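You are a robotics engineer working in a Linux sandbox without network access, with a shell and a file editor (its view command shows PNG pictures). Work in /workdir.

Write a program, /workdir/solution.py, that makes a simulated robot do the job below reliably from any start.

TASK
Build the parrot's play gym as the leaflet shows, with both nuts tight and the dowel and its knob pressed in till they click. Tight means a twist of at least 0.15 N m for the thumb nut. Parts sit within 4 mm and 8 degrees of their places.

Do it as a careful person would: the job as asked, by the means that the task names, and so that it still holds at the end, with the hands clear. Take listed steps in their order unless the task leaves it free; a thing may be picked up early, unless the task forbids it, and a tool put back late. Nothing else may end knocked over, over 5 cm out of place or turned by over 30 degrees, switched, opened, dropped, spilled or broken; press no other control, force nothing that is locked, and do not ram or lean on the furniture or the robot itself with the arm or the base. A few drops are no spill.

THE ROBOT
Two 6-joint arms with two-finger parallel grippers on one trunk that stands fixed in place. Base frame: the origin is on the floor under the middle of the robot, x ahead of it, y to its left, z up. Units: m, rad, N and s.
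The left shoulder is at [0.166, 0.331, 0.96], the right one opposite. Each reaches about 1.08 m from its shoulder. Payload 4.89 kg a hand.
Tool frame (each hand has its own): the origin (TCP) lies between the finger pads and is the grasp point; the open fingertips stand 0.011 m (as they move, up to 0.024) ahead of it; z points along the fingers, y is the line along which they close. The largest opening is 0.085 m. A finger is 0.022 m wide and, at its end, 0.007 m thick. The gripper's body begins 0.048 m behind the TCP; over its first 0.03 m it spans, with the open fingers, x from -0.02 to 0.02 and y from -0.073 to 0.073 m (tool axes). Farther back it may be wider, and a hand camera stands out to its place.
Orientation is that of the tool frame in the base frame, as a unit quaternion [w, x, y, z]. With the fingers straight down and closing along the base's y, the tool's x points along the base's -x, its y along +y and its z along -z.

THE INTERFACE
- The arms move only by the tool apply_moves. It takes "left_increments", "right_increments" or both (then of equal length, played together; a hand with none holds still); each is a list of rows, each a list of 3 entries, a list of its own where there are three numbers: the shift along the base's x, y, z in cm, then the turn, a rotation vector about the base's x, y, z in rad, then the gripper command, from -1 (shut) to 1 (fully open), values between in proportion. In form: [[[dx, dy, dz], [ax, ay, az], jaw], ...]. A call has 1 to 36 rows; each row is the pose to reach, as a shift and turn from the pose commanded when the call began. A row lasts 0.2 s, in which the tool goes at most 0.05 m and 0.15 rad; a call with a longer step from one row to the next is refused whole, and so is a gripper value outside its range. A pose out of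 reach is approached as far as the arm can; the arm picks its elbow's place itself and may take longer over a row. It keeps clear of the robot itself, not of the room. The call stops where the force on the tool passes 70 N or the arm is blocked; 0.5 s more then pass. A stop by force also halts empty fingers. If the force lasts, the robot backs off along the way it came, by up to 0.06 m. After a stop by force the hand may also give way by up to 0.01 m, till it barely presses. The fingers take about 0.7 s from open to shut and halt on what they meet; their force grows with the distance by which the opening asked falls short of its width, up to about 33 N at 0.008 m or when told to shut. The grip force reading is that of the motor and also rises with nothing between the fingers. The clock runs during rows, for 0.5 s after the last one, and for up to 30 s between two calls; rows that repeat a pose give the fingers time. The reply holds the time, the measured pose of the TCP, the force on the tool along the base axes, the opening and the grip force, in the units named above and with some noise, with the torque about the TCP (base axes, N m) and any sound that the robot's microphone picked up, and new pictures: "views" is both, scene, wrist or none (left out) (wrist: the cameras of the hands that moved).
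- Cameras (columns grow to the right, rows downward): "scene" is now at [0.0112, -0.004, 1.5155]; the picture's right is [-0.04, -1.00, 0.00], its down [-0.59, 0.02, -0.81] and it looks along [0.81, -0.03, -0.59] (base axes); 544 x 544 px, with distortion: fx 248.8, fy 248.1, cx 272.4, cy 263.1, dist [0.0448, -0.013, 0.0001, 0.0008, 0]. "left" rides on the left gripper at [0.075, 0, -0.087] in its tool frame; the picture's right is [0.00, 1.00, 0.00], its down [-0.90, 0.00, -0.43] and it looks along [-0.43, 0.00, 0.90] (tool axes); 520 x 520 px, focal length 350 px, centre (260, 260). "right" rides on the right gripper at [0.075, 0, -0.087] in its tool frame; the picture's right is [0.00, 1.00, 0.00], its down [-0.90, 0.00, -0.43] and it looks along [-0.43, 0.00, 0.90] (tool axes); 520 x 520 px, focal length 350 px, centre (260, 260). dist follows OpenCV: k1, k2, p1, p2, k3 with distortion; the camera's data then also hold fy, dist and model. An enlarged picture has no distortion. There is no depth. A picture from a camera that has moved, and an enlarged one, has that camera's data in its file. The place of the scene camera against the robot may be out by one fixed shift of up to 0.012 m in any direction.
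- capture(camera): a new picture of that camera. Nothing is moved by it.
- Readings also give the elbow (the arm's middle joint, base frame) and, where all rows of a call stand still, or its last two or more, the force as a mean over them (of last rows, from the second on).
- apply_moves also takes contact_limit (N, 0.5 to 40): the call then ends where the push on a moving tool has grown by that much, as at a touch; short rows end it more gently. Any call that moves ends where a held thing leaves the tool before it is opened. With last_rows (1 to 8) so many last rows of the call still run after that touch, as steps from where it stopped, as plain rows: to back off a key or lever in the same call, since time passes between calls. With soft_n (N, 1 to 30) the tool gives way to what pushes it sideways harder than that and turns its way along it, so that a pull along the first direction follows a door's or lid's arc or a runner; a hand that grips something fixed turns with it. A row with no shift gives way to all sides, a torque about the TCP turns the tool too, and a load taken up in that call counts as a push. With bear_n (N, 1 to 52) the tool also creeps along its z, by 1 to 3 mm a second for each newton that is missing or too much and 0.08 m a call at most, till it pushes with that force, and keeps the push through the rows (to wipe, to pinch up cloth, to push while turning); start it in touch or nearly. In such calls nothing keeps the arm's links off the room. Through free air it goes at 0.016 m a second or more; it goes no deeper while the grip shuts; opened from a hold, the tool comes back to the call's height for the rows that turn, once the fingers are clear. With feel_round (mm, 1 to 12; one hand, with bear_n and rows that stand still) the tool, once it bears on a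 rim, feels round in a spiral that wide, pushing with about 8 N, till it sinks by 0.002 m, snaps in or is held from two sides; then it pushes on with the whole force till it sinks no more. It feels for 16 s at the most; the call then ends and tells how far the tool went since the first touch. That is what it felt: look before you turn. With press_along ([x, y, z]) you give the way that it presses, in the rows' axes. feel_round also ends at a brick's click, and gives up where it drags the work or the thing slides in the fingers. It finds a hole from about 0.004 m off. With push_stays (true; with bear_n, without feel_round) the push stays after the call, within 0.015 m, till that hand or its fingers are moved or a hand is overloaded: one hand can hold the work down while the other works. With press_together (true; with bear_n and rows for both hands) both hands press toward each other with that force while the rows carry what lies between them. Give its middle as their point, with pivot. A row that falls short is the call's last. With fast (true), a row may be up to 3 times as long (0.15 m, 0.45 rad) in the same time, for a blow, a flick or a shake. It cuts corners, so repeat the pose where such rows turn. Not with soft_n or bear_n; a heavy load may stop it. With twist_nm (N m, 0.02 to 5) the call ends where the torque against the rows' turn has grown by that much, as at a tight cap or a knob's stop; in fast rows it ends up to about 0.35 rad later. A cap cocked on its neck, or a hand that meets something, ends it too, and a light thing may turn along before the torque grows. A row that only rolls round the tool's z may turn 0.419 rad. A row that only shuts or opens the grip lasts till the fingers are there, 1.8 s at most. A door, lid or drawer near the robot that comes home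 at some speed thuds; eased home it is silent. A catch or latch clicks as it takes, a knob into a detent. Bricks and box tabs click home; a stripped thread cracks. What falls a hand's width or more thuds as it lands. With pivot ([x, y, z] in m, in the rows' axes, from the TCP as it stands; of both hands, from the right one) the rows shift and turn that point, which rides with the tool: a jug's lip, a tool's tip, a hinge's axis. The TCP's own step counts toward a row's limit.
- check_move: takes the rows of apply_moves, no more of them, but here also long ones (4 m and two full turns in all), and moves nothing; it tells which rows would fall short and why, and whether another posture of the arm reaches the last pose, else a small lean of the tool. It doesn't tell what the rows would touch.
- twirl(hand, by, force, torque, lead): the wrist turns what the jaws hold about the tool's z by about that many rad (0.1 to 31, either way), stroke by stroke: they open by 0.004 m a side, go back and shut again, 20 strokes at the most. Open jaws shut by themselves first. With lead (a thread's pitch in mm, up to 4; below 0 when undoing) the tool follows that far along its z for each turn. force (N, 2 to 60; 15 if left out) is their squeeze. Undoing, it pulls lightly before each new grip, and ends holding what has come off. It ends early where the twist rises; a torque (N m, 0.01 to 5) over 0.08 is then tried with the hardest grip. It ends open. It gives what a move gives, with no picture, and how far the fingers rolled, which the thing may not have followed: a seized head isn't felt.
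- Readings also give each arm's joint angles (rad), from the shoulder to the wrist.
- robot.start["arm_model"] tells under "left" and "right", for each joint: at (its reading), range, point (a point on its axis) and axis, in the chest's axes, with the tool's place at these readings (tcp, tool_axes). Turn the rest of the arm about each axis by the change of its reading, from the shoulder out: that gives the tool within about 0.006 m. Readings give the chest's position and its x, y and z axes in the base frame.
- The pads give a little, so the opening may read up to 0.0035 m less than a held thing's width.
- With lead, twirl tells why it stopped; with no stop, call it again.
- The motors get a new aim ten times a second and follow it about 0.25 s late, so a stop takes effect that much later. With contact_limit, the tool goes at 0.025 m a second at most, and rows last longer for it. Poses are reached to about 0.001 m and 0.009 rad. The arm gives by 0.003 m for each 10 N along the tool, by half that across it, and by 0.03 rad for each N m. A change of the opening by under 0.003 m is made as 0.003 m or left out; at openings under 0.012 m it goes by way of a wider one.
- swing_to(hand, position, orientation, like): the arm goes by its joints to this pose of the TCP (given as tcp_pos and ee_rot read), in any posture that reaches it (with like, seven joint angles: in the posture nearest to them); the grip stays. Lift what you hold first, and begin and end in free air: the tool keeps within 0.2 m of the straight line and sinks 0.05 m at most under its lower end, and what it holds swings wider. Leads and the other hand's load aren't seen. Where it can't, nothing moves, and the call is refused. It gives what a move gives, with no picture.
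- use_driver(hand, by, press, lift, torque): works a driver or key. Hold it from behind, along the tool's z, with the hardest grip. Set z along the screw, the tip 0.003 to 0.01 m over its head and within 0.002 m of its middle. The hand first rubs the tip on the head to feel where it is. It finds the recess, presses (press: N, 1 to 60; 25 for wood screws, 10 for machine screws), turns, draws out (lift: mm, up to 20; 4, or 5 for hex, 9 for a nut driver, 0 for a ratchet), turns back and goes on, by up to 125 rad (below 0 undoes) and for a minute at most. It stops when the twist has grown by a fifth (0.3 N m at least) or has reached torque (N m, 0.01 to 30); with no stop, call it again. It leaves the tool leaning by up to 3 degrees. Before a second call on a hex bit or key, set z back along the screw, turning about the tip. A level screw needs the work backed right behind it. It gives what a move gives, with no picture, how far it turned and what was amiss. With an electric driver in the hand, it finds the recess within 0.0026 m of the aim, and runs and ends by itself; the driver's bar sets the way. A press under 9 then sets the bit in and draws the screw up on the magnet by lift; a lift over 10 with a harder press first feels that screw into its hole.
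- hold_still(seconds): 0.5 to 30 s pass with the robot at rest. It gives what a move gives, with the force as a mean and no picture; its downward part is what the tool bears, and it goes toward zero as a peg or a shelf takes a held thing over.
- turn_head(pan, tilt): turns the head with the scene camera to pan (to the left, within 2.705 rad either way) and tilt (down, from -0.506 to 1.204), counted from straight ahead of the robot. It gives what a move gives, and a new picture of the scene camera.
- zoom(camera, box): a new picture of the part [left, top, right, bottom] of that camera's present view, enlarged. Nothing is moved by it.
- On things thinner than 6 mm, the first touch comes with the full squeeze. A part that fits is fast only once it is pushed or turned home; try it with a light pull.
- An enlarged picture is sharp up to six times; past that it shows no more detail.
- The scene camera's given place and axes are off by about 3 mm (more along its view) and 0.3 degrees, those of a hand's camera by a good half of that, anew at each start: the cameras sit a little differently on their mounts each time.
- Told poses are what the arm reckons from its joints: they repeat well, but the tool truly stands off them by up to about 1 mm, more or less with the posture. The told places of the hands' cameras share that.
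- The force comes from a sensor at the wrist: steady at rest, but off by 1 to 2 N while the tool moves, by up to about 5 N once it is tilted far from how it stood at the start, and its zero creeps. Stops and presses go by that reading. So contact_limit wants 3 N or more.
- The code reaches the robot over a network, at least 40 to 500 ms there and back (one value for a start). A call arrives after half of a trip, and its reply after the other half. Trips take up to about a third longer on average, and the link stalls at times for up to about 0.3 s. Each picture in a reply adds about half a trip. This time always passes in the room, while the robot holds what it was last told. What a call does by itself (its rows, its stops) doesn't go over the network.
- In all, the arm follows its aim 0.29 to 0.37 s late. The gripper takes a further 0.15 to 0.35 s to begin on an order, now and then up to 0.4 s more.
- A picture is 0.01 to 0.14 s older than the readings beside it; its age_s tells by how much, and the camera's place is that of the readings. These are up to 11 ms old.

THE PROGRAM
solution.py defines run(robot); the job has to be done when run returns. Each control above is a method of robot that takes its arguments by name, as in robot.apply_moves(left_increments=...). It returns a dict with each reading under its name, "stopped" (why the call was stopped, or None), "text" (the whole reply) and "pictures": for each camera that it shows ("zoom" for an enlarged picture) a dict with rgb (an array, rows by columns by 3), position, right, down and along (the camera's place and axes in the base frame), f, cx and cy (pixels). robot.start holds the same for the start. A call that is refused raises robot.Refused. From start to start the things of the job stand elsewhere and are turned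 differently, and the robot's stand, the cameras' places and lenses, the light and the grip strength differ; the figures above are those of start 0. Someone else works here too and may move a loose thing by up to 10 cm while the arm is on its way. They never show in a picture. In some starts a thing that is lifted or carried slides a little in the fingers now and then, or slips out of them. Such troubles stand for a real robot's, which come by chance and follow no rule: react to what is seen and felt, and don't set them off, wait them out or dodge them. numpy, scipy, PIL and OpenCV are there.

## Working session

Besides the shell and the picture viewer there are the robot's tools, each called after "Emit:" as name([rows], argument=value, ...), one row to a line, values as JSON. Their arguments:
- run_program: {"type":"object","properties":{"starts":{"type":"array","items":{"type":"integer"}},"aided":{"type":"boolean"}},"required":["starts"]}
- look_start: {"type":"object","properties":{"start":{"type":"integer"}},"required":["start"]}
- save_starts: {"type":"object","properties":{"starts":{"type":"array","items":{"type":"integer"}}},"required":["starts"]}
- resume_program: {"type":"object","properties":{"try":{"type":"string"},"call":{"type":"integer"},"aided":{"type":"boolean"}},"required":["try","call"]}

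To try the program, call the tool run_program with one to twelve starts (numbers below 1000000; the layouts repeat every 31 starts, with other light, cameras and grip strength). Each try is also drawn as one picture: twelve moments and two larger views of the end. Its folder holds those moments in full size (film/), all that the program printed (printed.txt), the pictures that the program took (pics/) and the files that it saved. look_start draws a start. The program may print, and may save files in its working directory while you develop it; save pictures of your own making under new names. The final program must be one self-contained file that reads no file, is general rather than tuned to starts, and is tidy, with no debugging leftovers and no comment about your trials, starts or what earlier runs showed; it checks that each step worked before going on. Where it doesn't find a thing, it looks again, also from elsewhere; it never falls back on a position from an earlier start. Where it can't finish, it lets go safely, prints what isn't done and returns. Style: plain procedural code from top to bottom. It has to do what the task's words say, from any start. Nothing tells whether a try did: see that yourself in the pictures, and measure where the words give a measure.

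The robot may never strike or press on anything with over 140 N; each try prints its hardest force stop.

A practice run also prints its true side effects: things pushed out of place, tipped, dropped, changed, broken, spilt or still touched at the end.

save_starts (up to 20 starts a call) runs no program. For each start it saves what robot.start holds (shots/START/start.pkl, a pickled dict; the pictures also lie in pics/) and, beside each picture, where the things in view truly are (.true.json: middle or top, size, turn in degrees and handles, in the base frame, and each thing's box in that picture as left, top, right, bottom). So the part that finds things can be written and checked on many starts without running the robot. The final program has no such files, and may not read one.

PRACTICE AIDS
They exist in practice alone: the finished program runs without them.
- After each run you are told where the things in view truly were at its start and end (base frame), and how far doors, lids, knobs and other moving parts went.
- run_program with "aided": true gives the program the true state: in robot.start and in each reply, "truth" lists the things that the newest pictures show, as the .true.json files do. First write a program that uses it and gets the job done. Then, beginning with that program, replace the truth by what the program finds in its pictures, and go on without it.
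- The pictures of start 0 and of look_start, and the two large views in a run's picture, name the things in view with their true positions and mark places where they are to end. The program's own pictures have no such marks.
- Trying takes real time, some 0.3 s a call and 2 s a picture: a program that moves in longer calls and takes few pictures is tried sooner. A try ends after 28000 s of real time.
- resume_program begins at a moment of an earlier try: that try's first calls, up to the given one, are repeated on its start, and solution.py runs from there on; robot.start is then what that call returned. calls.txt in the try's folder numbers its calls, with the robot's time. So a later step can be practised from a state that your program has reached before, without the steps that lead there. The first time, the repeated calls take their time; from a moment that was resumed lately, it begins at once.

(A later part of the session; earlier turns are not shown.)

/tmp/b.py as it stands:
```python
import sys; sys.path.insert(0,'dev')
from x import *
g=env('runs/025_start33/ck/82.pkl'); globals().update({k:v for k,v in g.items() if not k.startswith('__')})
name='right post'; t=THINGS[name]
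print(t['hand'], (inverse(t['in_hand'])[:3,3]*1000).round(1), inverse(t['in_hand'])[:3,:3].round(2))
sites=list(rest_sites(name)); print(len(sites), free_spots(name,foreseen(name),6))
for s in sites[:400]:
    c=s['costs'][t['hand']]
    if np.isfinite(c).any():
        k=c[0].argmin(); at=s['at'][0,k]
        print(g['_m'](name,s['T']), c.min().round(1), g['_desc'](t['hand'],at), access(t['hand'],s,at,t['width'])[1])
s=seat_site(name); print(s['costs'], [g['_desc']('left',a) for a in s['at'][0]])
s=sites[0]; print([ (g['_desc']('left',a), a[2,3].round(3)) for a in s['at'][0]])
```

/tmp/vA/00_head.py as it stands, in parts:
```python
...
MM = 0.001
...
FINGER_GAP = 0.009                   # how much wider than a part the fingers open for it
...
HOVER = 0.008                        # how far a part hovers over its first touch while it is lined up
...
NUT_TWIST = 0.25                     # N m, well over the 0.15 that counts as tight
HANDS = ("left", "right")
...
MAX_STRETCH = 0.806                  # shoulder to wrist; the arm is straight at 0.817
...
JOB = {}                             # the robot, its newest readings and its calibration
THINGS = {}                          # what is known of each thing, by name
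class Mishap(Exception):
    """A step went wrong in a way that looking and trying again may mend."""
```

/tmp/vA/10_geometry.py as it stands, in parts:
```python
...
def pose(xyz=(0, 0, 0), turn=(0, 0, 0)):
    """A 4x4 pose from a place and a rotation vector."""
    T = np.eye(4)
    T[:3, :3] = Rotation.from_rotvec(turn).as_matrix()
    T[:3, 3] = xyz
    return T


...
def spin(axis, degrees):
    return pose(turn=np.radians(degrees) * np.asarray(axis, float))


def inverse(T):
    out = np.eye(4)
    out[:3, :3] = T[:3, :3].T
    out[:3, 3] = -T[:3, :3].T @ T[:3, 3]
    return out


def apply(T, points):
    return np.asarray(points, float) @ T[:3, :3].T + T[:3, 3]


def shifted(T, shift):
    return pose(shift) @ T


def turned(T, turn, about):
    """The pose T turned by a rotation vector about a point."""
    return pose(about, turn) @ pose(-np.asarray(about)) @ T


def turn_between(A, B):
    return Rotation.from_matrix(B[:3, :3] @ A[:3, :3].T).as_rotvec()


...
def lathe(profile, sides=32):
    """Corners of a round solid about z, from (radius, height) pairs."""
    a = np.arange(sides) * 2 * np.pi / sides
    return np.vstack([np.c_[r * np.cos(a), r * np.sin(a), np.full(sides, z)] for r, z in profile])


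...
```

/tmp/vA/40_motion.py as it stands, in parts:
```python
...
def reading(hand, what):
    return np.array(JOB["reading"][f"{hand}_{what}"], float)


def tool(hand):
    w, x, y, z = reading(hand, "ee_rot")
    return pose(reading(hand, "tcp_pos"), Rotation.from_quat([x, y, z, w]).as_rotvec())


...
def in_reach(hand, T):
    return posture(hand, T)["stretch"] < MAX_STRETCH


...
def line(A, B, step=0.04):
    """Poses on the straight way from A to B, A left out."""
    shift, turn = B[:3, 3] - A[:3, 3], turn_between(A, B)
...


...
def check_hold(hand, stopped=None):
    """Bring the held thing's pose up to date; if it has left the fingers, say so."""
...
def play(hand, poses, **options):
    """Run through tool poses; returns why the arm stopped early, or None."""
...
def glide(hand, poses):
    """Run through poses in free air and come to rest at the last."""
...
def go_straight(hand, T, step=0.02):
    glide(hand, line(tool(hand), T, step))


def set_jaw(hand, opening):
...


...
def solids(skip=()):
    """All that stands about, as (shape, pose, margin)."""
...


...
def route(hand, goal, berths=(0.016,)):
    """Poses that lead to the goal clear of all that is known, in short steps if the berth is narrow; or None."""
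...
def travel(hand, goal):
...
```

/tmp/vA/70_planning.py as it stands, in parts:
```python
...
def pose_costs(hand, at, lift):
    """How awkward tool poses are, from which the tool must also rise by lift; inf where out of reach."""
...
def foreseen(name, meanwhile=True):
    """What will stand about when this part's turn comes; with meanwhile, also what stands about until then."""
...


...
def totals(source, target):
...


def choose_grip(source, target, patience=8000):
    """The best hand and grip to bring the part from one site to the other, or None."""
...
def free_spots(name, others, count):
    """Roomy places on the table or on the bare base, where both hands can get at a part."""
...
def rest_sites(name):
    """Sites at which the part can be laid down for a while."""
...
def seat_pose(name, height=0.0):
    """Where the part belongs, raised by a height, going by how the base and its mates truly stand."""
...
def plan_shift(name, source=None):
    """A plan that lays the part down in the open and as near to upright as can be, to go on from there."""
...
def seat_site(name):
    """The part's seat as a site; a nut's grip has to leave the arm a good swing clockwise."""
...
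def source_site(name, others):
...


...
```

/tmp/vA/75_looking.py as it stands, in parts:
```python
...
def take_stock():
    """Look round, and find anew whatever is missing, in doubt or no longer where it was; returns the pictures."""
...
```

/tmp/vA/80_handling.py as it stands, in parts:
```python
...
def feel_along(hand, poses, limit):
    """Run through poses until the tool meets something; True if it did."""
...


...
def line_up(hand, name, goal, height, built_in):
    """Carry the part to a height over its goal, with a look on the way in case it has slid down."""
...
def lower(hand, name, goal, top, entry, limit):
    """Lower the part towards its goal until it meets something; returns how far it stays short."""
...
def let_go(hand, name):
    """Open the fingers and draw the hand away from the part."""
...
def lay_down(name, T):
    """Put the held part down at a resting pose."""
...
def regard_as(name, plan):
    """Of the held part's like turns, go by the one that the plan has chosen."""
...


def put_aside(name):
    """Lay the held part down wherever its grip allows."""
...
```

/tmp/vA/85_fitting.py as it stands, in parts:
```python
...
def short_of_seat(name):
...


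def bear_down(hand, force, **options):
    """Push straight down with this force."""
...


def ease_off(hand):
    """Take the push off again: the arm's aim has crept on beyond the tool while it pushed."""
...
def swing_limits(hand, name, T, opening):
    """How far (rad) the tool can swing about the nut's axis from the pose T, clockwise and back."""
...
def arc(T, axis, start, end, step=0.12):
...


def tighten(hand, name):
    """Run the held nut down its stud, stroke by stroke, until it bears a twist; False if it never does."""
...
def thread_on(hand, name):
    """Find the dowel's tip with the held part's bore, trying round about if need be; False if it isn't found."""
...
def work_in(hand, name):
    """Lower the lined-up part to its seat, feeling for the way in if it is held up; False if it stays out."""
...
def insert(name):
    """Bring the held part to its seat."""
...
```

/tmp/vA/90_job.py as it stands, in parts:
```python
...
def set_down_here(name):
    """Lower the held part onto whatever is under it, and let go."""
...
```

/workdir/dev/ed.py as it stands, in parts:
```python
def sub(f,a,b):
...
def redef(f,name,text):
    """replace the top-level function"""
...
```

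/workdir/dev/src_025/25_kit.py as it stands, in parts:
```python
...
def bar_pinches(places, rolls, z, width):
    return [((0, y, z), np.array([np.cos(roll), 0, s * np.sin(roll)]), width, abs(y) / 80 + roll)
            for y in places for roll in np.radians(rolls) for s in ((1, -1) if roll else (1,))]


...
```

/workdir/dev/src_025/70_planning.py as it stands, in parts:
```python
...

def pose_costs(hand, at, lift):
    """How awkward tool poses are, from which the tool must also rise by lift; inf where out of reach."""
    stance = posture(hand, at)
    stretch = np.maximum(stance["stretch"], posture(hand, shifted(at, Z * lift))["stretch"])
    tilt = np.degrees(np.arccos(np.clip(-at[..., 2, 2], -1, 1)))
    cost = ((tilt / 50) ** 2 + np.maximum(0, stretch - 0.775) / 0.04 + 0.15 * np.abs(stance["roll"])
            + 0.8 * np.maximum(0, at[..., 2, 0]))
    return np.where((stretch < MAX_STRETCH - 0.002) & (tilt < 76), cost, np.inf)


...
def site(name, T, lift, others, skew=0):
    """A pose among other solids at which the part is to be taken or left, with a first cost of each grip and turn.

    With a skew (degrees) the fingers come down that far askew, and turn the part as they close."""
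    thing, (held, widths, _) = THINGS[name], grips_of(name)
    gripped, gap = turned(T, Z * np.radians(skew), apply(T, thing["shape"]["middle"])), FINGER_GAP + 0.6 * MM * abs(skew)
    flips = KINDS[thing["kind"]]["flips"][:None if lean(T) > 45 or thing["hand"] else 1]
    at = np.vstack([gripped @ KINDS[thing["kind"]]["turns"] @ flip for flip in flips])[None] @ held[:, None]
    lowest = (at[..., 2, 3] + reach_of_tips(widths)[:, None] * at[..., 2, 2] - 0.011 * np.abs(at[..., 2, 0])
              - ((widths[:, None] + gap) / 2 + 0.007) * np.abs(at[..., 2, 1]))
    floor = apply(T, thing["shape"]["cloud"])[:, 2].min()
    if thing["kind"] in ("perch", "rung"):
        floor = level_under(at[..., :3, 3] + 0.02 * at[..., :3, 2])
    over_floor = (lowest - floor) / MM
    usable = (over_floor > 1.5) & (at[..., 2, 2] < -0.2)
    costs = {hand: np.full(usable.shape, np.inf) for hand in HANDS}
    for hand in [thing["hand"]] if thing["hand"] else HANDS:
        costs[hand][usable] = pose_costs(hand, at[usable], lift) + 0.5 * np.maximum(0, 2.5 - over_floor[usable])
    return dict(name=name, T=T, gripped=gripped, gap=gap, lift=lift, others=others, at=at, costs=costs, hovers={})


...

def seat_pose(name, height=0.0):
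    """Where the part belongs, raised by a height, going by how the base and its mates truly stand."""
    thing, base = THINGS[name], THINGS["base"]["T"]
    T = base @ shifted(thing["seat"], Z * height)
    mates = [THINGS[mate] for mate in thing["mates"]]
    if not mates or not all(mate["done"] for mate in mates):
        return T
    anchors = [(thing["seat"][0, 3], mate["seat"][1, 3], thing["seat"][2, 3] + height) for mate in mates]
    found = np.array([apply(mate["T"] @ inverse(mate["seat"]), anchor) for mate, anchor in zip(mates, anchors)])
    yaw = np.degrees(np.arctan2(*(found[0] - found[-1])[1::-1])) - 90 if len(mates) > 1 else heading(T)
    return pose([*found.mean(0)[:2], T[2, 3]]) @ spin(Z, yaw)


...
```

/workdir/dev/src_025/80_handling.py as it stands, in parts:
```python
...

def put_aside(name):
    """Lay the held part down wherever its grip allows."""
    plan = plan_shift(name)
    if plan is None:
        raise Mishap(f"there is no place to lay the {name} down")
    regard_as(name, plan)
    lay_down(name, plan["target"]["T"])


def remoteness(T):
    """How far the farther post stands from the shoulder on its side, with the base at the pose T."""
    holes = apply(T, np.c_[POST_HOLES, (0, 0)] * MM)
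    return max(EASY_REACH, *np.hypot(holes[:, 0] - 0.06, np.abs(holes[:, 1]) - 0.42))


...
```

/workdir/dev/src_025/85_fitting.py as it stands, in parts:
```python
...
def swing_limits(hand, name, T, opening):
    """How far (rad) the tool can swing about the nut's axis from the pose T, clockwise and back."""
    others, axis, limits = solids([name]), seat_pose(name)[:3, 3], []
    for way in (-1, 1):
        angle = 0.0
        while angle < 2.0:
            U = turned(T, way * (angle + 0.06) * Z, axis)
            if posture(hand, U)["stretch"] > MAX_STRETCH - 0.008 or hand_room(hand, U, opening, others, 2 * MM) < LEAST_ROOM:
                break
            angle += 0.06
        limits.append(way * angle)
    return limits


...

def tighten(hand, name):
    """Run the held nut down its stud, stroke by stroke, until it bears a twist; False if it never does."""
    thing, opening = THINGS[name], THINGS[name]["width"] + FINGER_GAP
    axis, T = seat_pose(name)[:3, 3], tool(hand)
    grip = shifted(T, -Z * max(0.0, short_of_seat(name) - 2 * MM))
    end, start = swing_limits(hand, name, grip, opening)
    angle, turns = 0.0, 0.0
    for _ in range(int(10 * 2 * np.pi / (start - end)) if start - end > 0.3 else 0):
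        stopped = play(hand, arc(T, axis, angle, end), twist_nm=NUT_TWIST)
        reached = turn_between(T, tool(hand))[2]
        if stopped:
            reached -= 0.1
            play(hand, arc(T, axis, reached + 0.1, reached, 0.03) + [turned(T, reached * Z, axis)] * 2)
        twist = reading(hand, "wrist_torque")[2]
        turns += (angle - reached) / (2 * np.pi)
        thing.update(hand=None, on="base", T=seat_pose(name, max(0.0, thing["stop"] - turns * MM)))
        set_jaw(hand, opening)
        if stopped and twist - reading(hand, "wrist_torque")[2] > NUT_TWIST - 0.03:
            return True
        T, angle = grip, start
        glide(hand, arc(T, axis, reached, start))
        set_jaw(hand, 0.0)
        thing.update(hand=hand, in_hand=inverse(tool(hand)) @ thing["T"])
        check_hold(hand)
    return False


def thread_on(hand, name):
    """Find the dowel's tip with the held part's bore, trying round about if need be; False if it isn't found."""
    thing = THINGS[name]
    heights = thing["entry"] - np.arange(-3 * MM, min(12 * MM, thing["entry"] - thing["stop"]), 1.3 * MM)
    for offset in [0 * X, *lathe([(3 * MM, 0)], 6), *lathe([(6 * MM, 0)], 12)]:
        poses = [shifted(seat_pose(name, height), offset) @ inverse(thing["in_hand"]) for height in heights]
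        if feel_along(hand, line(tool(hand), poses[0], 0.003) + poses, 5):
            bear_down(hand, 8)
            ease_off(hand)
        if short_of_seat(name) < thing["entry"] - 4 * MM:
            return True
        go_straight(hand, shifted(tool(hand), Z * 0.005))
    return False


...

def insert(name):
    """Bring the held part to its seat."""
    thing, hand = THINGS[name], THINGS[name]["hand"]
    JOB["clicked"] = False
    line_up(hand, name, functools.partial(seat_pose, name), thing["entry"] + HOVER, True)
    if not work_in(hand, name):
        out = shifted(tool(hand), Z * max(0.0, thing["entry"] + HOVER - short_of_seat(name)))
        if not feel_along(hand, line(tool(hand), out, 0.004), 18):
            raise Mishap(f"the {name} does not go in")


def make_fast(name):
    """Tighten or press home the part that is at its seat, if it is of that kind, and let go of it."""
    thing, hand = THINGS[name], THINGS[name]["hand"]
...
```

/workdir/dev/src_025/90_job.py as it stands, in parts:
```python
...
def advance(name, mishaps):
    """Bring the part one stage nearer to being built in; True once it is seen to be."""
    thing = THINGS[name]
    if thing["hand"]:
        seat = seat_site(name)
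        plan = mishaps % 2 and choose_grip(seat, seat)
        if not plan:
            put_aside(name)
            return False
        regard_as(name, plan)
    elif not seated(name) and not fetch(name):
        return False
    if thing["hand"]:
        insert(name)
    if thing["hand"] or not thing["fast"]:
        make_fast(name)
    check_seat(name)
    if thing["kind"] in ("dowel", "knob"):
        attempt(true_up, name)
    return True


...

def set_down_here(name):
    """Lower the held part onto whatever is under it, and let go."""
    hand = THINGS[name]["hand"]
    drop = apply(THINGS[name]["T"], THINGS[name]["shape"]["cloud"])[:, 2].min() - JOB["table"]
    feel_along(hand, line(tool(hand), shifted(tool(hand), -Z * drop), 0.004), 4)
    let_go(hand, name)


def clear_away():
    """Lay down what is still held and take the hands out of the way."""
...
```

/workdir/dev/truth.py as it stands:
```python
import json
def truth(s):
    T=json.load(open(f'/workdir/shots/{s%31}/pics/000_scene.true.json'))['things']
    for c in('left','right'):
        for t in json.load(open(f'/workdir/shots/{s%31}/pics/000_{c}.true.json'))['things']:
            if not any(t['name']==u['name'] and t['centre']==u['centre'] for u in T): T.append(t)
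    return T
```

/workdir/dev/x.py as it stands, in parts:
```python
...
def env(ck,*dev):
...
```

```bash
cd /workdir && sed -n '/checkpoint perch/,/checkpoint left nut/p' runs/025_start37/trace.txt | cut -c1-200; sed -n '/checkpoint yellow wheel/,/checkpoint red block/p' runs/025_start39/trace.txt | cut -c1-200;  sed -n '/checkpoint left post/,/checkpoint perch/p' runs/025_start37/trace.txt | cut -c1-200
```

```text
[91 212s] == checkpoint perch
[91 212s] plan perch left c3.4 t12 a-59 undr s0.522 -> t12 a-56 undr s0.794  grip [-3. 57. 31.] (0s)
[93 217s]  sight perch True d(-0.7 0.1 0.0 | 0.0 0.0 -0.1) ERR(-1.3 -0.1 -0.5 t0)
[97 225s]  take True F[ 0.4 -0.8 -0.3] T[0.14 0.1  0.  ] o17.6
[98 228s]   STOP stopped in row 5 (left hand): the held thing left the tool; the commanded pose is now the measured one
[98 228s] MISHAP in play the perch has slipped out of the fingers
[98 228s] == checkpoint stock
[104 246s]  confirm scene ['(679 35 751 y174 l90)', '(682 34 748 y174 l0)'] -> (678 35 751 y174 l90) 1.00 flat ['1.00', '0.78']
[104 246s]  locate perch True (678 35 751 y174 l90) None ERR(-0.7 -0.1 -0.5 t90)
[104 246s]  stock
[104 246s] plan perch right c4.9 t17 a174 undr s0.722 -> t73 a-1 undr s0.709  grip [-20.   0.  15.] (0s)
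[107 266s]  sight perch True d(0.8 0.4 0.0 | 0.0 -0.0 -0.0) ERR(0.0 0.3 -0.5 t90)
[111 274s]  take True F[-1.2  0.9 -1.3] T[-0.13 -0.08 -0.01] o17.9
[112 278s]   STOP stopped in row 4 (right hand): the held thing left the tool; the commanded pose is now the measured one
[112 278s] MISHAP in play the perch has slipped out of the fingers
[112 278s] == checkpoint stock
[118 298s]  confirm scene ['(679 35 751 y172 l90)', '(679 35 751 y172 l90)', '(682 35 748 y172 l0)'] -> (678 35 751 y172 l90) 0.94 flat ['0.94', '0.94', '0.79']
[118 298s]  locate perch True (678 35 751 y172 l90) None ERR(-0.7 -0.2 -0.5 t90)
[118 298s]  stock
[118 298s] plan perch right c4.9 t17 a172 undr s0.720 -> t73 a-1 undr s0.709  grip [-20.   0.  15.] (0s)
[121 320s]  sight perch True d(0.4 -1.1 0.0 | 0.0 0.0 0.0) ERR(-0.3 -1.2 -0.5 t90)
[125 329s]  take True F[-1.1  0.6 -1. ] T[-0.11 -0.1   0.01] o17.9
[127 337s]  in hand 0.94 0.88 d(0.2 -0.0 0.8 | -0.2 0.0 0.1) ERR(0.9 -1.7 -0.1 t0)
[129 340s]  in hand 0.96 0.90 d(-0.0 -0.0 0.0 | -0.0 0.0 0.0) ERR(0.8 -1.6 0.3 t0)
[130 345s]  lower short 1.3 dF [ 0.1 -0.8  1.2] stopped
[133 348s]  base True d(1.4 -0.0 0.0 | 0.0 0.0 0.0) ERR(-0.4 -0.1 -0.0 t0)
[133 348s]  inspect perch True 0.96 (rival 0.49) d(-0.2 0.2 0.5 | 0.1 0.3 0.4) ERR(0.6 -1.2 -0.5 t0)
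[137 354s]  stock
[137 354s] == checkpoint left nut
[518 1299s] == checkpoint yellow wheel
[518 1299s] plan yellow wheel right c2.5 t10 a-3 undr s0.562 -> t10 a17 undr s0.746  grip [ 3.  1. 29.] (16s)
[520 1320s]  sight yellow wheel True d(1.6 -0.2 0.0 | 0.0 0.0 0.0) ERR(0.8 0.5 -0.2 t0)
[524 1329s]  take True F[-0.6  0.2 -0.2] T[ 0.01 -0.11 -0.03] o35.1
[525 1332s]   STOP stopped in row 4 (right hand): the held thing left the tool; the commanded pose is now the measured one
[525 1332s] MISHAP in play the yellow wheel has slipped out of the fingers
[525 1332s] == checkpoint stock
[531 1342s]  confirm scene ['(761 -236 748 y-6 l0)', '(750 -233 759 y163 l90)'] -> (762 -236 748 y-6 l0) 1.05 flat ['1.05', '0.31']
[531 1342s]  locate yellow wheel True (762 -236 748 y-6 l0) None ERR(-0.7 -0.4 -0.2 t0)
[531 1342s]  stock
[531 1342s] plan yellow wheel right c2.5 t10 a9 undr s0.577 -> t10 a17 undr s0.746  grip [ 3.  1. 29.] (14s)
[533 1361s]  sight yellow wheel True d(0.6 0.1 0.0 | 0.0 0.0 0.0) ERR(-0.0 -0.3 -0.2 t0)
[537 1370s]  take True F[-1.1 -0.4  0. ] T[ 0.09 -0.19 -0.02] o37.7
[539 1374s]  in hand 0.85 0.79 d(-0.1 0.3 0.0 | 0.0 -0.0 -0.0) ERR(0.5 0.0 -0.5 t0)
[539 1374s]  base True d(-0.8 -0.1 0.0 | 0.0 0.0 0.0) ERR(0.1 0.1 0.3 t0)
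[539 1374s]  mate dowel d(-0.0 0.1 0.0 | -0.0 0.1 -0.0) lean 0.58
[541 1377s]  in hand 0.77 0.81 d(-0.1 0.0 0.5 | 0.0 -0.0 -0.0) ERR(-0.1 0.1 0.4 t0)
[541 1377s]  mate dowel d(-0.0 0.1 0.0 | -0.0 -0.0 -0.0) lean 0.61
[542 1382s]  threaded True calls 1 F[-0.1 -0.5  0.5] T[ 0.14 -0.04  0.01] o37.7 short 49.6 of 60.5
[543 1387s]  lower short 0.0 dF [-0.3  0.5  1.9] stopped
[546 1390s]  mate dowel d(0.0 0.0 0.0 | -0.0 0.1 0.0) lean 0.51
[546 1390s]  inspect yellow wheel True 0.85 (rival 0.49) d(-0.3 0.2 -0.4 | -0.1 -0.3 -0.0) ERR(0.6 0.2 0.3 t0)
[550 1396s]  stock
[550 1396s] == checkpoint red block
[68 170s] == checkpoint left post
[68 170s] plan left post left c1.0 t10 a5 undr s0.721 -> t10 a-1 undr s0.763  grip [ -1.   0. 145.] (0s)
[70 175s]  sight left post True d(-0.9 -0.5 0.0 | 0.0 0.0 -0.6) ERR(-0.9 -0.9 -0.5 t0)
[74 185s]  take True F[ 0.8 -0.5 -1. ] T[0.07 0.13 0.  ] o22.1
[76 189s]  in hand 0.80 0.74 d(0.9 0.1 -0.0 | -0.1 -0.0 0.0) ERR(0.1 -0.5 -1.3 t0)
[78 192s]  in hand 0.81 0.85 d(0.2 0.1 -3.9 | 0.0 -0.0 0.0) ERR(0.1 -0.8 -5.4 t0)
[80 194s]  in hand 0.91 0.80 d(-0.1 0.0 0.0 | 0.0 0.0 0.0) ERR(0.0 -0.9 -5.2 t0)
[81 198s]  lower short 9.4 dF [ 0.5 -0.3  0.1] stopped
[82 200s]  bear 10 {} d(-0.7 -0.1 -14.5 | 0.0 0.0 0.0) F[ 2.2 -0.3  8.9] T[ 0.08 -0.02 -0.01] o22.1 short -5.1
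[87 207s]  inspect left post True 0.96 (rival 0.82) d(0.8 0.0 -0.4 | -0.0 0.0 0.2) ERR(-1.5 -0.2 0.5 t0)
[91 212s]  stock
[91 212s] == checkpoint perch
```

```bash
cd /workdir && cat dev/ed.py && cat > /tmp/e.py <<'E'
import sys; sys.path.insert(0,'dev')
from ed import *
redef('85','thread_on','''def thread_on(hand, name):
    """Find the dowel's tip with the held part's bore, trying round about if need be; False if it isn't found."""
    thing = THINGS[name]
    heights = thing["entry"] - np.arange(-3 * MM, min(12 * MM, thing["entry"] - thing["stop"]), 1.3 * MM)
    for offset in [0 * X, *lathe([(3 * MM, 0)], 6), *lathe([(6 * MM, 0)], 12)]:
        poses = [seat_pose(name, height, offset) @ inverse(thing["in_hand"]) for height in heights]
        if feel_along(hand, line(tool(hand), poses[0], 0.003) + poses, 5):
            bear_down(hand, 8)
            ease_off(hand)
        if short_of_seat(name) < thing["entry"] - 4 * MM:
            return True
        go_straight(hand, shifted(tool(hand), Z * 0.005))
    return False
''')
redef('85','work_in','''def work_in(hand, name, goal):
    """Lower the lined-up part to its goal, feeling for the way in if it is held up; False if it stays out."""
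    thing = THINGS[name]
    enough, top, threaded = thing["stop"] + 1.5 * MM, thing["entry"] + HOVER, "dowel" in thing["mates"]
    if threaded:
        if not thread_on(hand, name):
            return False
        top = short_of_seat(name)
    lower(hand, name, goal, top, thing["entry"], 5)
    if short_of_seat(name) > enough:
        bear_down(hand, 10)
    if short_of_seat(name) > enough and not threaded:
        bear_down(hand, 12, feel_round=4)
    ease_off(hand)
    return short_of_seat(name) < max(enough, thing["entry"] - 7.5 * MM)
''')
redef('85','insert','''def insert(name):
    """Bring the held part to its seat; if it stays out, draw it back and aim a little beside."""
    thing, hand = THINGS[name], THINGS[name]["hand"]
    JOB["clicked"], top = False, thing["entry"] + HOVER
    for offset in [0 * X] if "dowel" in thing["mates"] else 2.5 * MM * np.array([0 * X, X, -X, Y, -Y]):
        goal = functools.partial(seat_pose, name, offset=offset)
        line_up(hand, name, goal, top, True)
        if work_in(hand, name, goal):
            return
        if feel_along(hand, line(tool(hand), shifted(tool(hand), Z * max(0.0, top - short_of_seat(name))), 0.004), 18):
            return
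    raise Mishap(f"the {name} does not go in")
''')
sub('70','''def seat_pose(name, height=0.0):
    """Where the part belongs, raised by a height, going by how the base and its mates truly stand."""
    thing, base = THINGS[name], THINGS["base"]["T"]
    T = base @ shifted(thing["seat"], Z * height)
''','''def seat_pose(name, height=0.0, offset=0 * X):
    """Where the part belongs, raised by a height and set off, going by how the base and its mates truly stand."""
    thing, base = THINGS[name], THINGS["base"]["T"]
    T = base @ shifted(thing["seat"], Z * height + offset)
''')
sub('70','''return pose([*found.mean(0)[:2], T[2, 3]]) @ spin(Z, yaw)''','''return pose([*found.mean(0)[:2], T[2, 3]] + offset) @ spin(Z, yaw)''')
sub('70','''def pose_costs(hand, at, lift):''','''def pose_costs(hand, at, lift, longest=MAX_STRETCH - 0.002):''')
sub('70','''(stretch < MAX_STRETCH - 0.002) & (tilt < 76)''','''(stretch < longest) & (tilt < 76)''')
sub('70','''    usable = (over_floor > 1.5) & (at[..., 2, 2] < -0.2)
''','''    lowest_tip, longest = (-4, MAX_STRETCH + 0.001) if thing["hand"] else (1.5, MAX_STRETCH - 0.002)
    usable = (over_floor > lowest_tip) & (at[..., 2, 2] < -0.2)
''')
sub('70','''pose_costs(hand, at[usable], lift) + 0.5''','''pose_costs(hand, at[usable], lift, longest) + 0.5''')
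redef('80','put_aside','''def put_aside(name):
    """Lay the held part down wherever its grip allows; False if that is nowhere."""
    plan = plan_shift(name)
    if plan:
        regard_as(name, plan)
        lay_down(name, plan["target"]["T"])
    return plan is not None
''')
sub('90','''        seat = seat_site(name)
        plan = mishaps % 2 and choose_grip(seat, seat)
        if not plan:
            put_aside(name)
            return False
        regard_as(name, plan)
''','''        seat = seat_site(name)
        plan = choose_grip(seat, seat)
        if not (plan and mishaps % 2) and put_aside(name):
            return False
        if not plan:
            set_down_as_held(name)
            raise Mishap(f"the {name} was set down to be taken anew")
        regard_as(name, plan)
''')
E
python /tmp/e.py && grep -n "put_aside" src/*.py
```

```text
def sub(f,a,b):
    f=f if '/' in f else __import__('glob').glob('/workdir/src/%s*'%f)[0]
    s=open(f).read(); assert s.count(a)==1,(f,s.count(a),a); open(f,'w').write(s.replace(a,b))
def redef(f,name,text):
    """replace the top-level function"""
    import re
    f=f if '/' in f else __import__('glob').glob('/workdir/src/%s*'%f)[0]
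    s=open(f).read(); m=re.search(r'^def %s\(.*?(?=^(?:def |@|# ---|[A-Z_]+ =)|\Z)'%name,s,re.S|re.M); assert m,name
    open(f,'w').write(s[:m.start()]+(text.strip('\n')+'\n\n\n' if text.strip() else '')+s[m.end():])
src/80_handling.py:109:def put_aside(name):
src/90_job.py:50:        if not (plan and mishaps % 2) and put_aside(name):
src/90_job.py:74:                put_aside(name)
src/90_job.py:139:        for lay in (put_aside, set_down_here):
```

```bash
cd /workdir && for s in 3 10; do echo == $s; sed -n '/checkpoint left nut/,/checkpoint right nut/p' runs/024_start$s/trace.txt | grep -v -e "twist drop" -e confirm -e "take True" -e "stock" | cut -c1-170 | head -40; sed -n '/checkpoint left nut/,/checkpoint right nut/p' runs/024_start$s/trace.txt | grep "twist drop" | awk '{printf "%s:%s ", $1, $NF}'; echo; done
```

```text
== 3
[128 316s] == checkpoint left nut
[128 316s] plan left nut left c3.1 t10 a-3 undr s0.786 -> t10 a13 undr s0.757  grip [-2. -0. 30.] (2s)
[130 321s]  sight left nut True d(-1.9 0.3 0.0 | 0.0 0.0 0.0) true?
[135 333s]   text: heard: thud
[135 333s] DROP left nut row 10 of 15 (912 242 978 y-3 l0)
[136 335s] MISHAP in play the left nut has slipped out of the fingers
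[142 348s]  locate left nut True (913 107 774 y-3 l180) None true?
[142 348s] plan left nut right c13.3 t50 a-3 undr s0.768 -> t40 a-150 over s0.761 STAGE(707.4 -195.7 754.2 y-150.0 l90.0) grip [-14.   0. -10.] (11s)
[145 373s]  sight left nut True d(2.8 -0.2 0.0 | 0.0 0.0 0.0) true?
[151 386s]  in hand 0.81 0.72 d(-0.2 -0.5 0.0 | 0.0 -0.0 -0.0) true?
[153 389s]  in hand 0.64 0.56 d(-0.0 -0.2 -0.0 | -0.0 0.0 -0.0) true?
[154 392s]  lower short -1.8 dF [ 0.5 -0.3  0.8] stopped
[156 395s] plan left nut left c6.3 t30 a30 over s0.754 -> t60 a13 undr s0.608  grip [-15.  -4.  26.] (16s)
[159 422s]  sight left nut True d(1.9 -3.5 0.0 | -0.0 -0.0 -0.1) true?
[165 437s]  in hand 0.21 0.83 d(0.0 0.0 -0.8 | -0.0 -0.0 0.0) true?
[167 440s]  in hand 0.85 0.79 d(0.2 0.1 -0.0 | -0.0 -0.0 0.0) true?
[168 443s]  lower short 5.9 dF [-0.3  0.3  0.7] stopped
[270 720s]  tight False after 102 calls F[-2.7  1.3  0. ] T[-0.07 -0.24 -0.38] o28.1 short 0.5
[273 724s]  inspect left nut True 0.75 (rival 0.32) d(-0.4 0.2 0.6 | 0.3 -0.2 -0.0) true?
[273 724s] MISHAP in advance the left nut is not fast
[279 737s]  sight left nut True d(0.5 0.5 0.0 | 0.0 0.0 0.0) true?
[294 782s]  tight True after 11 calls F[ 0.4  0.  -0.4] T[-0.01  0.05 -0.02] o34.7 short 4.5
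[297 785s]  inspect left nut True 0.84 (rival 0.35) d(0.4 0.9 -0.1 | -0.2 0.0 -0.0) true?
[301 790s] == checkpoint right nut
[171:0.03 [176:-0.02 [181:0.02 [186:-0.01 [195:0.02 [200:0.03 [205:0.02 [210:0.02 [215:0.02 [220:-0.02 [225:-0.01 [230:-0.02 [239:0.02 [244:-0.01 [249:0.03 [254:0.04 [259:0.05 [268:-0.05 [294:0.25 
== 10
[170 477s] == checkpoint left nut
[170 477s] plan left nut left c3.7 t20 a-33 undr s0.772 -> t20 a13 undr s0.771  grip [-5. -1. 30.] (0s)
[172 485s]  sight left nut False d(0.0 0.0 0.0 | 0.0 0.0 0.0) true?
[172 485s] MISHAP in take the left nut is not where it was
[178 498s]  locate left nut True (747 -375 749 y-3 l0) None true?
[178 498s] plan left nut left c5.8 t40 a-48 undr s0.800 -> t40 a28 undr s0.730  grip [-9. -5. 31.] (1s)
[181 511s]  sight left nut True d(-0.3 -0.6 0.0 | 0.0 0.0 0.0) true?
[186 525s]   text: heard: thud
[186 525s] DROP left nut row 15 of 19 (954 177 978 y-2 l0)
[187 527s] MISHAP in play the left nut has slipped out of the fingers
[193 540s]  locate left nut True (893 147 774 y6 l180) None true?
[193 540s] plan left nut right c13.4 t50 a21 undr s0.744 -> t40 a-120 over s0.768 STAGE(679.2 -67.6 754.6 y-120.0 l90.0) grip [-14.   0. -10.] (7s)
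[196 559s]  sight left nut True d(2.7 -0.2 0.0 | 0.0 0.0 0.0) true?
[202 573s]  in hand 0.76 0.67 d(0.4 0.1 -0.0 | -0.0 0.0 -0.0) true?
[204 576s]  in hand 0.74 0.65 d(0.3 -0.1 -0.0 | -0.0 0.0 -0.0) true?
[205 580s]  lower short -2.0 dF [0.  0.  0.6] stopped
[207 583s] plan left nut left c6.3 t30 a60 over s0.712 -> t60 a28 undr s0.704  grip [-13.  -8.  26.] (2s)
[210 596s]  sight left nut True d(-0.5 -0.3 0.0 | -0.0 -0.0 -1.4) true?
[216 611s]  in hand 0.21 0.74 d(0.0 -0.0 -1.0 | -0.0 -0.0 0.0) true?
[218 614s]  in hand 0.87 0.79 d(0.9 -0.1 -0.0 | 0.0 -0.0 0.0) true?
[219 617s]  lower short 6.3 dF [0.2 0.8 1.4] stopped
[339 916s]  tight False after 120 calls F[0.5 2.3 2.1] T[-0.34  0.18 -0.07] o27.2 short 1.1
[342 920s]  inspect left nut True 0.75 (rival 0.30) d(0.1 -0.1 1.5 | -0.0 -0.2 0.0) true?
[342 920s] MISHAP in advance the left nut is not fast
[348 932s]  sight left nut True d(2.7 1.5 0.0 | 0.0 0.0 0.0) true?
[371 1006s]  tight True after 19 calls F[-0.7 -0.3  0. ] T[ 0.04 -0.06  0.04] o35.2 short 3.8
[374 1009s]  inspect left nut True 0.95 (rival 0.34) d(-0.1 0.0 0.1 | -0.1 -0.0 -0.0) true?
[378 1014s] == checkpoint right nut
[222:0.04 [227:-0.02 [232:-0.01 [237:0.10 [242:0.04 [247:0.00 [252:-0.05 [257:-0.01 [262:0.00 [267:-0.07 [272:0.06 [277:0.03 [282:0.01 [287:0.00 [292:0.08 [297:0.08 [302:0.02 [307:0.10 [312:0.01 [317:0.01 [322:0.10 [327:0.07 [332:0.06 [337:0.00 [371:0.27 
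```

```bash
cd /workdir && cat > /tmp/e.py <<'E'
import sys; sys.path.insert(0,'dev')
from ed import *
sub('85','''    others, axis, limits = solids([name]), seat_pose(name)[:3, 3], []''','''    others, axis, limits = solids([name]), THINGS[name]["T"][:3, 3], []''')
redef('85','tighten','''def tighten(hand, name):
    """Run the held nut down its stud, stroke by stroke, until it bears a twist; False if it never does."""
    thing, opening = THINGS[name], THINGS[name]["width"] + FINGER_GAP
    axis, T = thing["T"][:3, 3], tool(hand)
    grip = shifted(T, -Z * max(0.0, short_of_seat(name) - 2 * MM))
    end, start = swing_limits(hand, name, grip, opening)
    angle, turns = 0.0, 0.0
    for _ in range(int(25 * 2 * np.pi / (start - end)) if start - end > 0.3 else 0):
        stopped = play(hand, arc(T, axis, angle, end), twist_nm=NUT_TWIST)
        reached = turn_between(T, tool(hand))[2]
        if stopped:
            reached -= 0.1
            play(hand, arc(T, axis, reached + 0.1, reached, 0.03) + [turned(T, reached * Z, axis)] * 2)
        twist = reading(hand, "wrist_torque")[2]
        turns += (angle - reached) / (2 * np.pi)
        height = seat_pose(name, max(0.0, thing["stop"] - turns * MM))[2, 3]
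        thing.update(hand=None, on="base", T=pose([*axis[:2], height]))
        set_jaw(hand, opening)
        if stopped and twist - reading(hand, "wrist_torque")[2] > NUT_TWIST - 0.03:
            return True
        if turns > 10:
            break
        T, angle = grip, start
        glide(hand, arc(T, axis, reached, start))
        set_jaw(hand, 0.0)
        thing.update(hand=hand, in_hand=inverse(tool(hand)) @ thing["T"])
        check_hold(hand)
    return False
''')
sub('90','''def set_down_here(name):
    """Lower the held part onto whatever is under it, and let go."""
    hand = THINGS[name]["hand"]
    drop = apply(THINGS[name]["T"], THINGS[name]["shape"]["cloud"])[:, 2].min() - JOB["table"]
    feel_along(hand, line(tool(hand), shifted(tool(hand), -Z * drop), 0.004), 4)
    let_go(hand, name)


''','')
sub('90','''        for lay in (put_aside, set_down_here):''','''        for lay in (put_aside, set_down_as_held):''')
sub('80','''def remoteness(T):''','''def set_down_as_held(name):
    """Lower the held part onto a free spot just as it hangs in the fingers, and let it topple if it will."""
    thing, hand = THINGS[name], THINGS[name]["hand"]
    cloud = apply(thing["T"], thing["shape"]["cloud"])
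    foot = np.r_[cloud[:, :2].mean(0), cloud[:, 2].min()]
    goals = (shifted(tool(hand), spot + 0.03 * Z - foot) for spot in free_spots(name, solids(), 12))
    goal = next((T for T in goals if in_reach(hand, T) and route(hand, T, (0.016, 0.008))), None)
    if goal is None:
        raise Mishap(f"there is no place to lay the {name} down")
    travel(hand, goal)
    feel_along(hand, line(goal, shifted(goal, -0.035 * Z), 0.003), 4)
    let_go(hand, name)
    thing["doubt"] = True


def remoteness(T):''')
sub('90','''            if thing["hand"]:
                put_aside(name)
            if thing["on"]''','''            if thing["hand"] and not put_aside(name):
                set_down_as_held(name)
                take_stock()
            if thing["on"]''')
sub('90','''            set_down_as_held(name)
            raise Mishap(f"the {name} was set down to be taken anew")
''','''            set_down_as_held(name)
            take_stock()
            return False
''')
E
python /tmp/e.py && python /tmp/b.py 2>&1 | tail -22 | cut -c1-200
```

```text
left [-13.5  -0.6  72.7] [[-0.64 -0.01  0.77]
 [-0.    1.    0.01]
 [-0.77  0.   -0.64]]
16 [array([0.725 , 0.    , 0.7401]), array([ 0.725 , -0.075 ,  0.7401]), array([0.725 , 0.075 , 0.7401]), array([ 0.7   , -0.15  ,  0.7401]), array([0.825 , 0.    , 0.7651]), array([ 0.825 , -0.075 , 
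(725 0 751 y60 l90) 3.2 t40 a-121 over s0.689 0.00500705267480641
(725 0 751 y90 l90) 3.3 t40 a-91 over s0.610 0.006559237359450075
(725 0 751 y-120 l90) 3.3 t40 a59 over s0.693 0.006559237359450075
(725 0 751 y-90 l90) 3.2 t40 a89 over s0.771 0.006559237359450075
(725 -75 751 y90 l90) 3.3 t40 a-91 over s0.644 0.004356457852357852
(725 75 751 y-120 l90) 3.3 t40 a59 over s0.643 0.006559237359450075
(700 -150 751 y60 l90) 3.3 t40 a-121 over s0.732 0.005741177807042901
(700 -150 751 y-120 l90) 3.6 t40 a59 over s0.788 0.006559237359450075
(825 0 776 y90 l90) 3.3 t40 a-91 over s0.704 0.0
(825 0 776 y-120 l90) 3.3 t40 a59 over s0.770 0.0
(825 -75 776 y90 l90) 3.3 t40 a-91 over s0.734 0.0
{'left': array([[1.7907,    inf,    inf,    inf]]), 'right': array([[inf, inf, inf, inf]])} ['t50 a-7 undr s0.805', 't50 a83 undr s1.069', 't50 a173 undr s9.000', 't50 a-97 undr s0.868']
[('t40 a-121 over s0.689', np.float64(0.765)), ('t90 a-170 undr s9.000', np.float64(0.75)), ('t140 a-119 undr s9.000', np.float64(0.738)), ('t90 a-70 undr s9.000', np.float64(0.752))]
```

```bash
cd /workdir && sed -n '/checkpoint left post/,/checkpoint perch/p' runs/024_start10/trace.txt | grep -v -e confirm -e "take True" -e " stock" | cut -c1-170 | head -50; sed -n 1,200p dev/dry.py | grep -n -A25 "def plot"
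```

```text
[51 141s] == checkpoint left post
[51 141s] plan left post left c1.3 t20 a-7 undr s0.757 -> t20 a-2 undr s0.702  grip [ -2.   0. 145.] (0s)
[53 147s]  sight left post True d(-0.2 -0.3 0.0 | 0.0 0.0 0.2) ERR(1.2 -0.9 0.6 t0)
[58 162s]   text: heard: thud
[58 162s] DROP left post row 10 of 13 (907 196 889 y-2 l0)
[59 164s] MISHAP in play the left post has slipped out of the fingers
[65 178s]  locate left post True (962 236 752 y-2 l90) None ERR(0.3 -0.8 0.6 t90)
[65 178s] plan left post None
[65 178s] plan SHIFT left post None
[65 178s] plan ASKEW left post None
[67 191s]  base True d(1.8 0.8 0.0 | 0.0 0.0 -0.1) ERR(0.6 -0.5 1.1 t0)
[71 202s]  drag False F[-2.5  2.   1. ] T[-0.11 -0.11 -0.27] o53.2
[74 206s]  base True d(-4.2 -0.2 0.0 | 0.0 0.0 -0.4) ERR(0.8 -1.2 1.1 t0)
[74 206s]  drawn near d(47.0 -18.8 0.0 | 0.0 0.0 -0.5) ERR(0.8 -1.2 1.1 t0) 0.943
[74 206s] plan left post None
[74 206s] plan SHIFT left post None
[74 206s] plan ASKEW left post None
[74 206s] MISHAP in fetch there is no grip for the left post
[80 227s]  locate left post True (962 236 752 y-2 l90) None ERR(0.2 -0.6 0.6 t90)
[80 227s] plan left post None
[80 227s] plan SHIFT left post None
[80 227s] plan ASKEW left post None
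[80 227s] MISHAP in fetch there is no grip for the left post
[86 252s]  locate left post True (962 236 752 y-2 l90) None ERR(0.3 -0.8 0.6 t90)
[86 252s] plan left post None
[86 252s] plan SHIFT left post None
[86 252s] plan ASKEW left post None
[86 252s] MISHAP in fetch there is no grip for the left post
[92 277s]  locate left post True (962 236 752 y-2 l90) None ERR(0.1 -0.5 0.6 t90)
[92 277s] plan left post None
[92 277s] plan SHIFT left post None
[92 277s] plan ASKEW left post None
[92 277s] MISHAP in fetch there is no grip for the left post
[98 301s]  locate left post True (962 236 752 y-2 l90) None ERR(0.3 -0.8 0.6 t90)
[98 301s] plan left post None
[98 301s] plan SHIFT left post None
[98 301s] plan ASKEW left post None
[98 301s] MISHAP in fetch there is no grip for the left post
[104 327s]  locate left post True (962 236 752 y-2 l90) None ERR(0.1 -0.9 0.6 t90)
[104 327s] plan left post left c7.6 t20 a-2 undr s0.793 -> t20 a-90 undr s0.599 STAGE(650.0 80.0 751.6 y-90.0 l90.0) grip [-19.   0. 139.] (4s)
[106 341s]  sight left post True d(0.4 -0.1 0.0 | 0.0 -0.0 0.1) ERR(0.5 -0.9 0.6 t90)
[112 357s]  in hand 0.91 0.85 d(-0.5 -0.1 -0.0 | -0.0 -0.0 -0.1) ERR(-0.4 -1.5 0.8 t90)
[114 360s]  in hand 0.94 0.88 d(0.1 0.0 -0.0 | -0.0 0.0 -0.1) ERR(-0.3 -1.6 0.5 t90)
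[115 364s]  lower short -0.3 dF [-0.4 -0.4  1.3] stopped
[117 367s] plan left post left c3.4 t40 a90 over s0.714 -> t50 a-2 undr s0.656  grip [-18.   0.  66.] (0s)
[119 370s]  sight left post True d(-0.3 -0.2 0.0 | 0.0 0.0 -0.0) ERR(-0.3 -2.2 0.6 t90)
[125 386s]  in hand 0.90 0.83 d(-0.2 -0.6 -0.0 | -0.1 0.0 0.0) ERR(-0.8 -1.4 2.2 t0)
[125 386s]  base True d(-0.5 -0.8 0.0 | 0.0 0.0 0.1) ERR(0.3 -2.0 1.1 t0)
[127 388s]  in hand 0.84 0.82 d(-1.4 -0.0 0.0 | -0.0 -0.0 0.0) ERR(-1.9 -1.1 2.3 t0)
[129 391s]  in hand 0.85 0.83 d(0.2 0.0 -0.0 | 0.0 -0.0 0.0) ERR(-1.9 -1.3 2.2 t0)
52:def plot(path='dev/a.png'):
53-    im=np.full((760,1300,3),255,np.uint8)
54-    px=lambda p:np.c_[650-p[:,1]*1000,1300-p[:,0]*1000].astype(np.int32)
55-    cv2.polylines(im,[px(JOB['table outline'])],True,(0,0,0))
56-    for n,t in THINGS.items():
57-        if t['T'] is None: continue
58-        for c in t['shape']['corners']: cv2.polylines(im,[cv2.convexHull(px(apply(t['T'],c)))],True,(0,0,200))
59-        cv2.putText(im,n,tuple(map(int,px(t['T'][None,:3,3])[0])),0,0.4,(200,0,0))
60-    cv2.imwrite(path,im)
61-if __name__=='__main__':
62-  def _ld(name,T): out.append('EARLY %s %s'%(name,_p(T))); THINGS[name]['T']=T
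63-  g.update(take=lambda *a:True,lay_down=_ld)
64-  verbose='-v' in sys.argv
65-  what=next((a[2:] for a in sys.argv if a.startswith('--')),None)
66-  for s in [int(a) for a in sys.argv[1:] if a[0]!='-']:
67-    layout(s%31); out=[]; t00=time.time()
68-    disturb(s,what,out)
69-    for name in ORDER:
70-        if not THINGS[name]['on']:
71-            fetch_early(name)
72-    out.append('%.0fs'%(time.time()-t00))
73-    for name,*_ in leaflet_steps():
74-        th=THINGS[name]
75-        if ORDER.index(name)<6 and remoteness(THINGS['base']['T'])>LONG_REACH:
76-            sh=best_shift(remoteness,solids(['base']+[m for m in ORDER if THINGS[m]['on']=='base']))
77-            if sh is not None: settle('base',shifted(THINGS['base']['T'],sh)); out.append('later %s %s'%(name,sh.round(2)))
```

```bash
cd /workdir && cat > /tmp/b.py <<'E'
import sys; sys.path.insert(0,'dev')
from x import *
g=env('runs/024_start10/ck/92.pkl'); globals().update({k:v for k,v in g.items() if not k.startswith('__')})
name='left post'; t=THINGS[name]; t['doubt']=False
print(g['_m'](name,t['T']))
src=source_site(name,solids([name]))
p=choose_grip(src,src); print('in place',p and (p['hand'],p['cost'],g['_desc'](p['hand'],p['take']),(inverse(src['T'])@p['take'])[:3,3]*1000))
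for h in HANDS: print(h,np.isfinite(src['costs'][h]).sum(), 'checked',sum(k[0]==h for k in src['hovers']))
sites=list(rest_sites(name)); print(len(sites), free_spots(name,foreseen(name),6))
for s in sites: print(g['_m'](name,s['T']), totals(src,s).min().round(1), end='; ')
im=np.full((760,1300,3),255,np.uint8)
px=lambda p:np.c_[650-p[:,1]*1000,1300-p[:,0]*1000].astype(np.int32)
cv2.polylines(im,[px(JOB['table outline'])],True,(0,0,0))
for n,t in THINGS.items():
    if t['T'] is None: continue
    for c in t['shape']['corners']: cv2.polylines(im,[cv2.convexHull(px(apply(t['T'],c)))],True,(0,0,200))
    cv2.putText(im,n,tuple(map(int,px(t['T'][None,:3,3])[0])),0,0.4,(200,0,0))
cv2.imwrite('dev/a.png',im)
E
python /tmp/b.py 2>&1 | tail -22 | cut -c1-900
```

```text
(962 236 752 y-2 l90)
in place None
left 0 checked 155
right 0 checked 0
10 [array([0.65  , 0.    , 0.7406]), array([0.65  , 0.075 , 0.7406]), array([0.825 , 0.    , 0.7656]), array([ 0.65  , -0.075 ,  0.7406]), array([ 0.675 , -0.225 ,  0.7406]), array([0.65  , 0.15  , 0.7406])]
(650 0 752 y90 l90) inf; (650 0 752 y-90 l90) inf; (650 75 752 y90 l90) inf; (650 75 752 y-90 l90) inf; (825 0 777 y90 l90) inf; (825 0 777 y-90 l90) inf; (650 -75 752 y90 l90) inf; (650 -75 752 y-90 l90) inf; (650 150 752 y90 l90) inf; (650 150 752 y-90 l90) inf; 
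```

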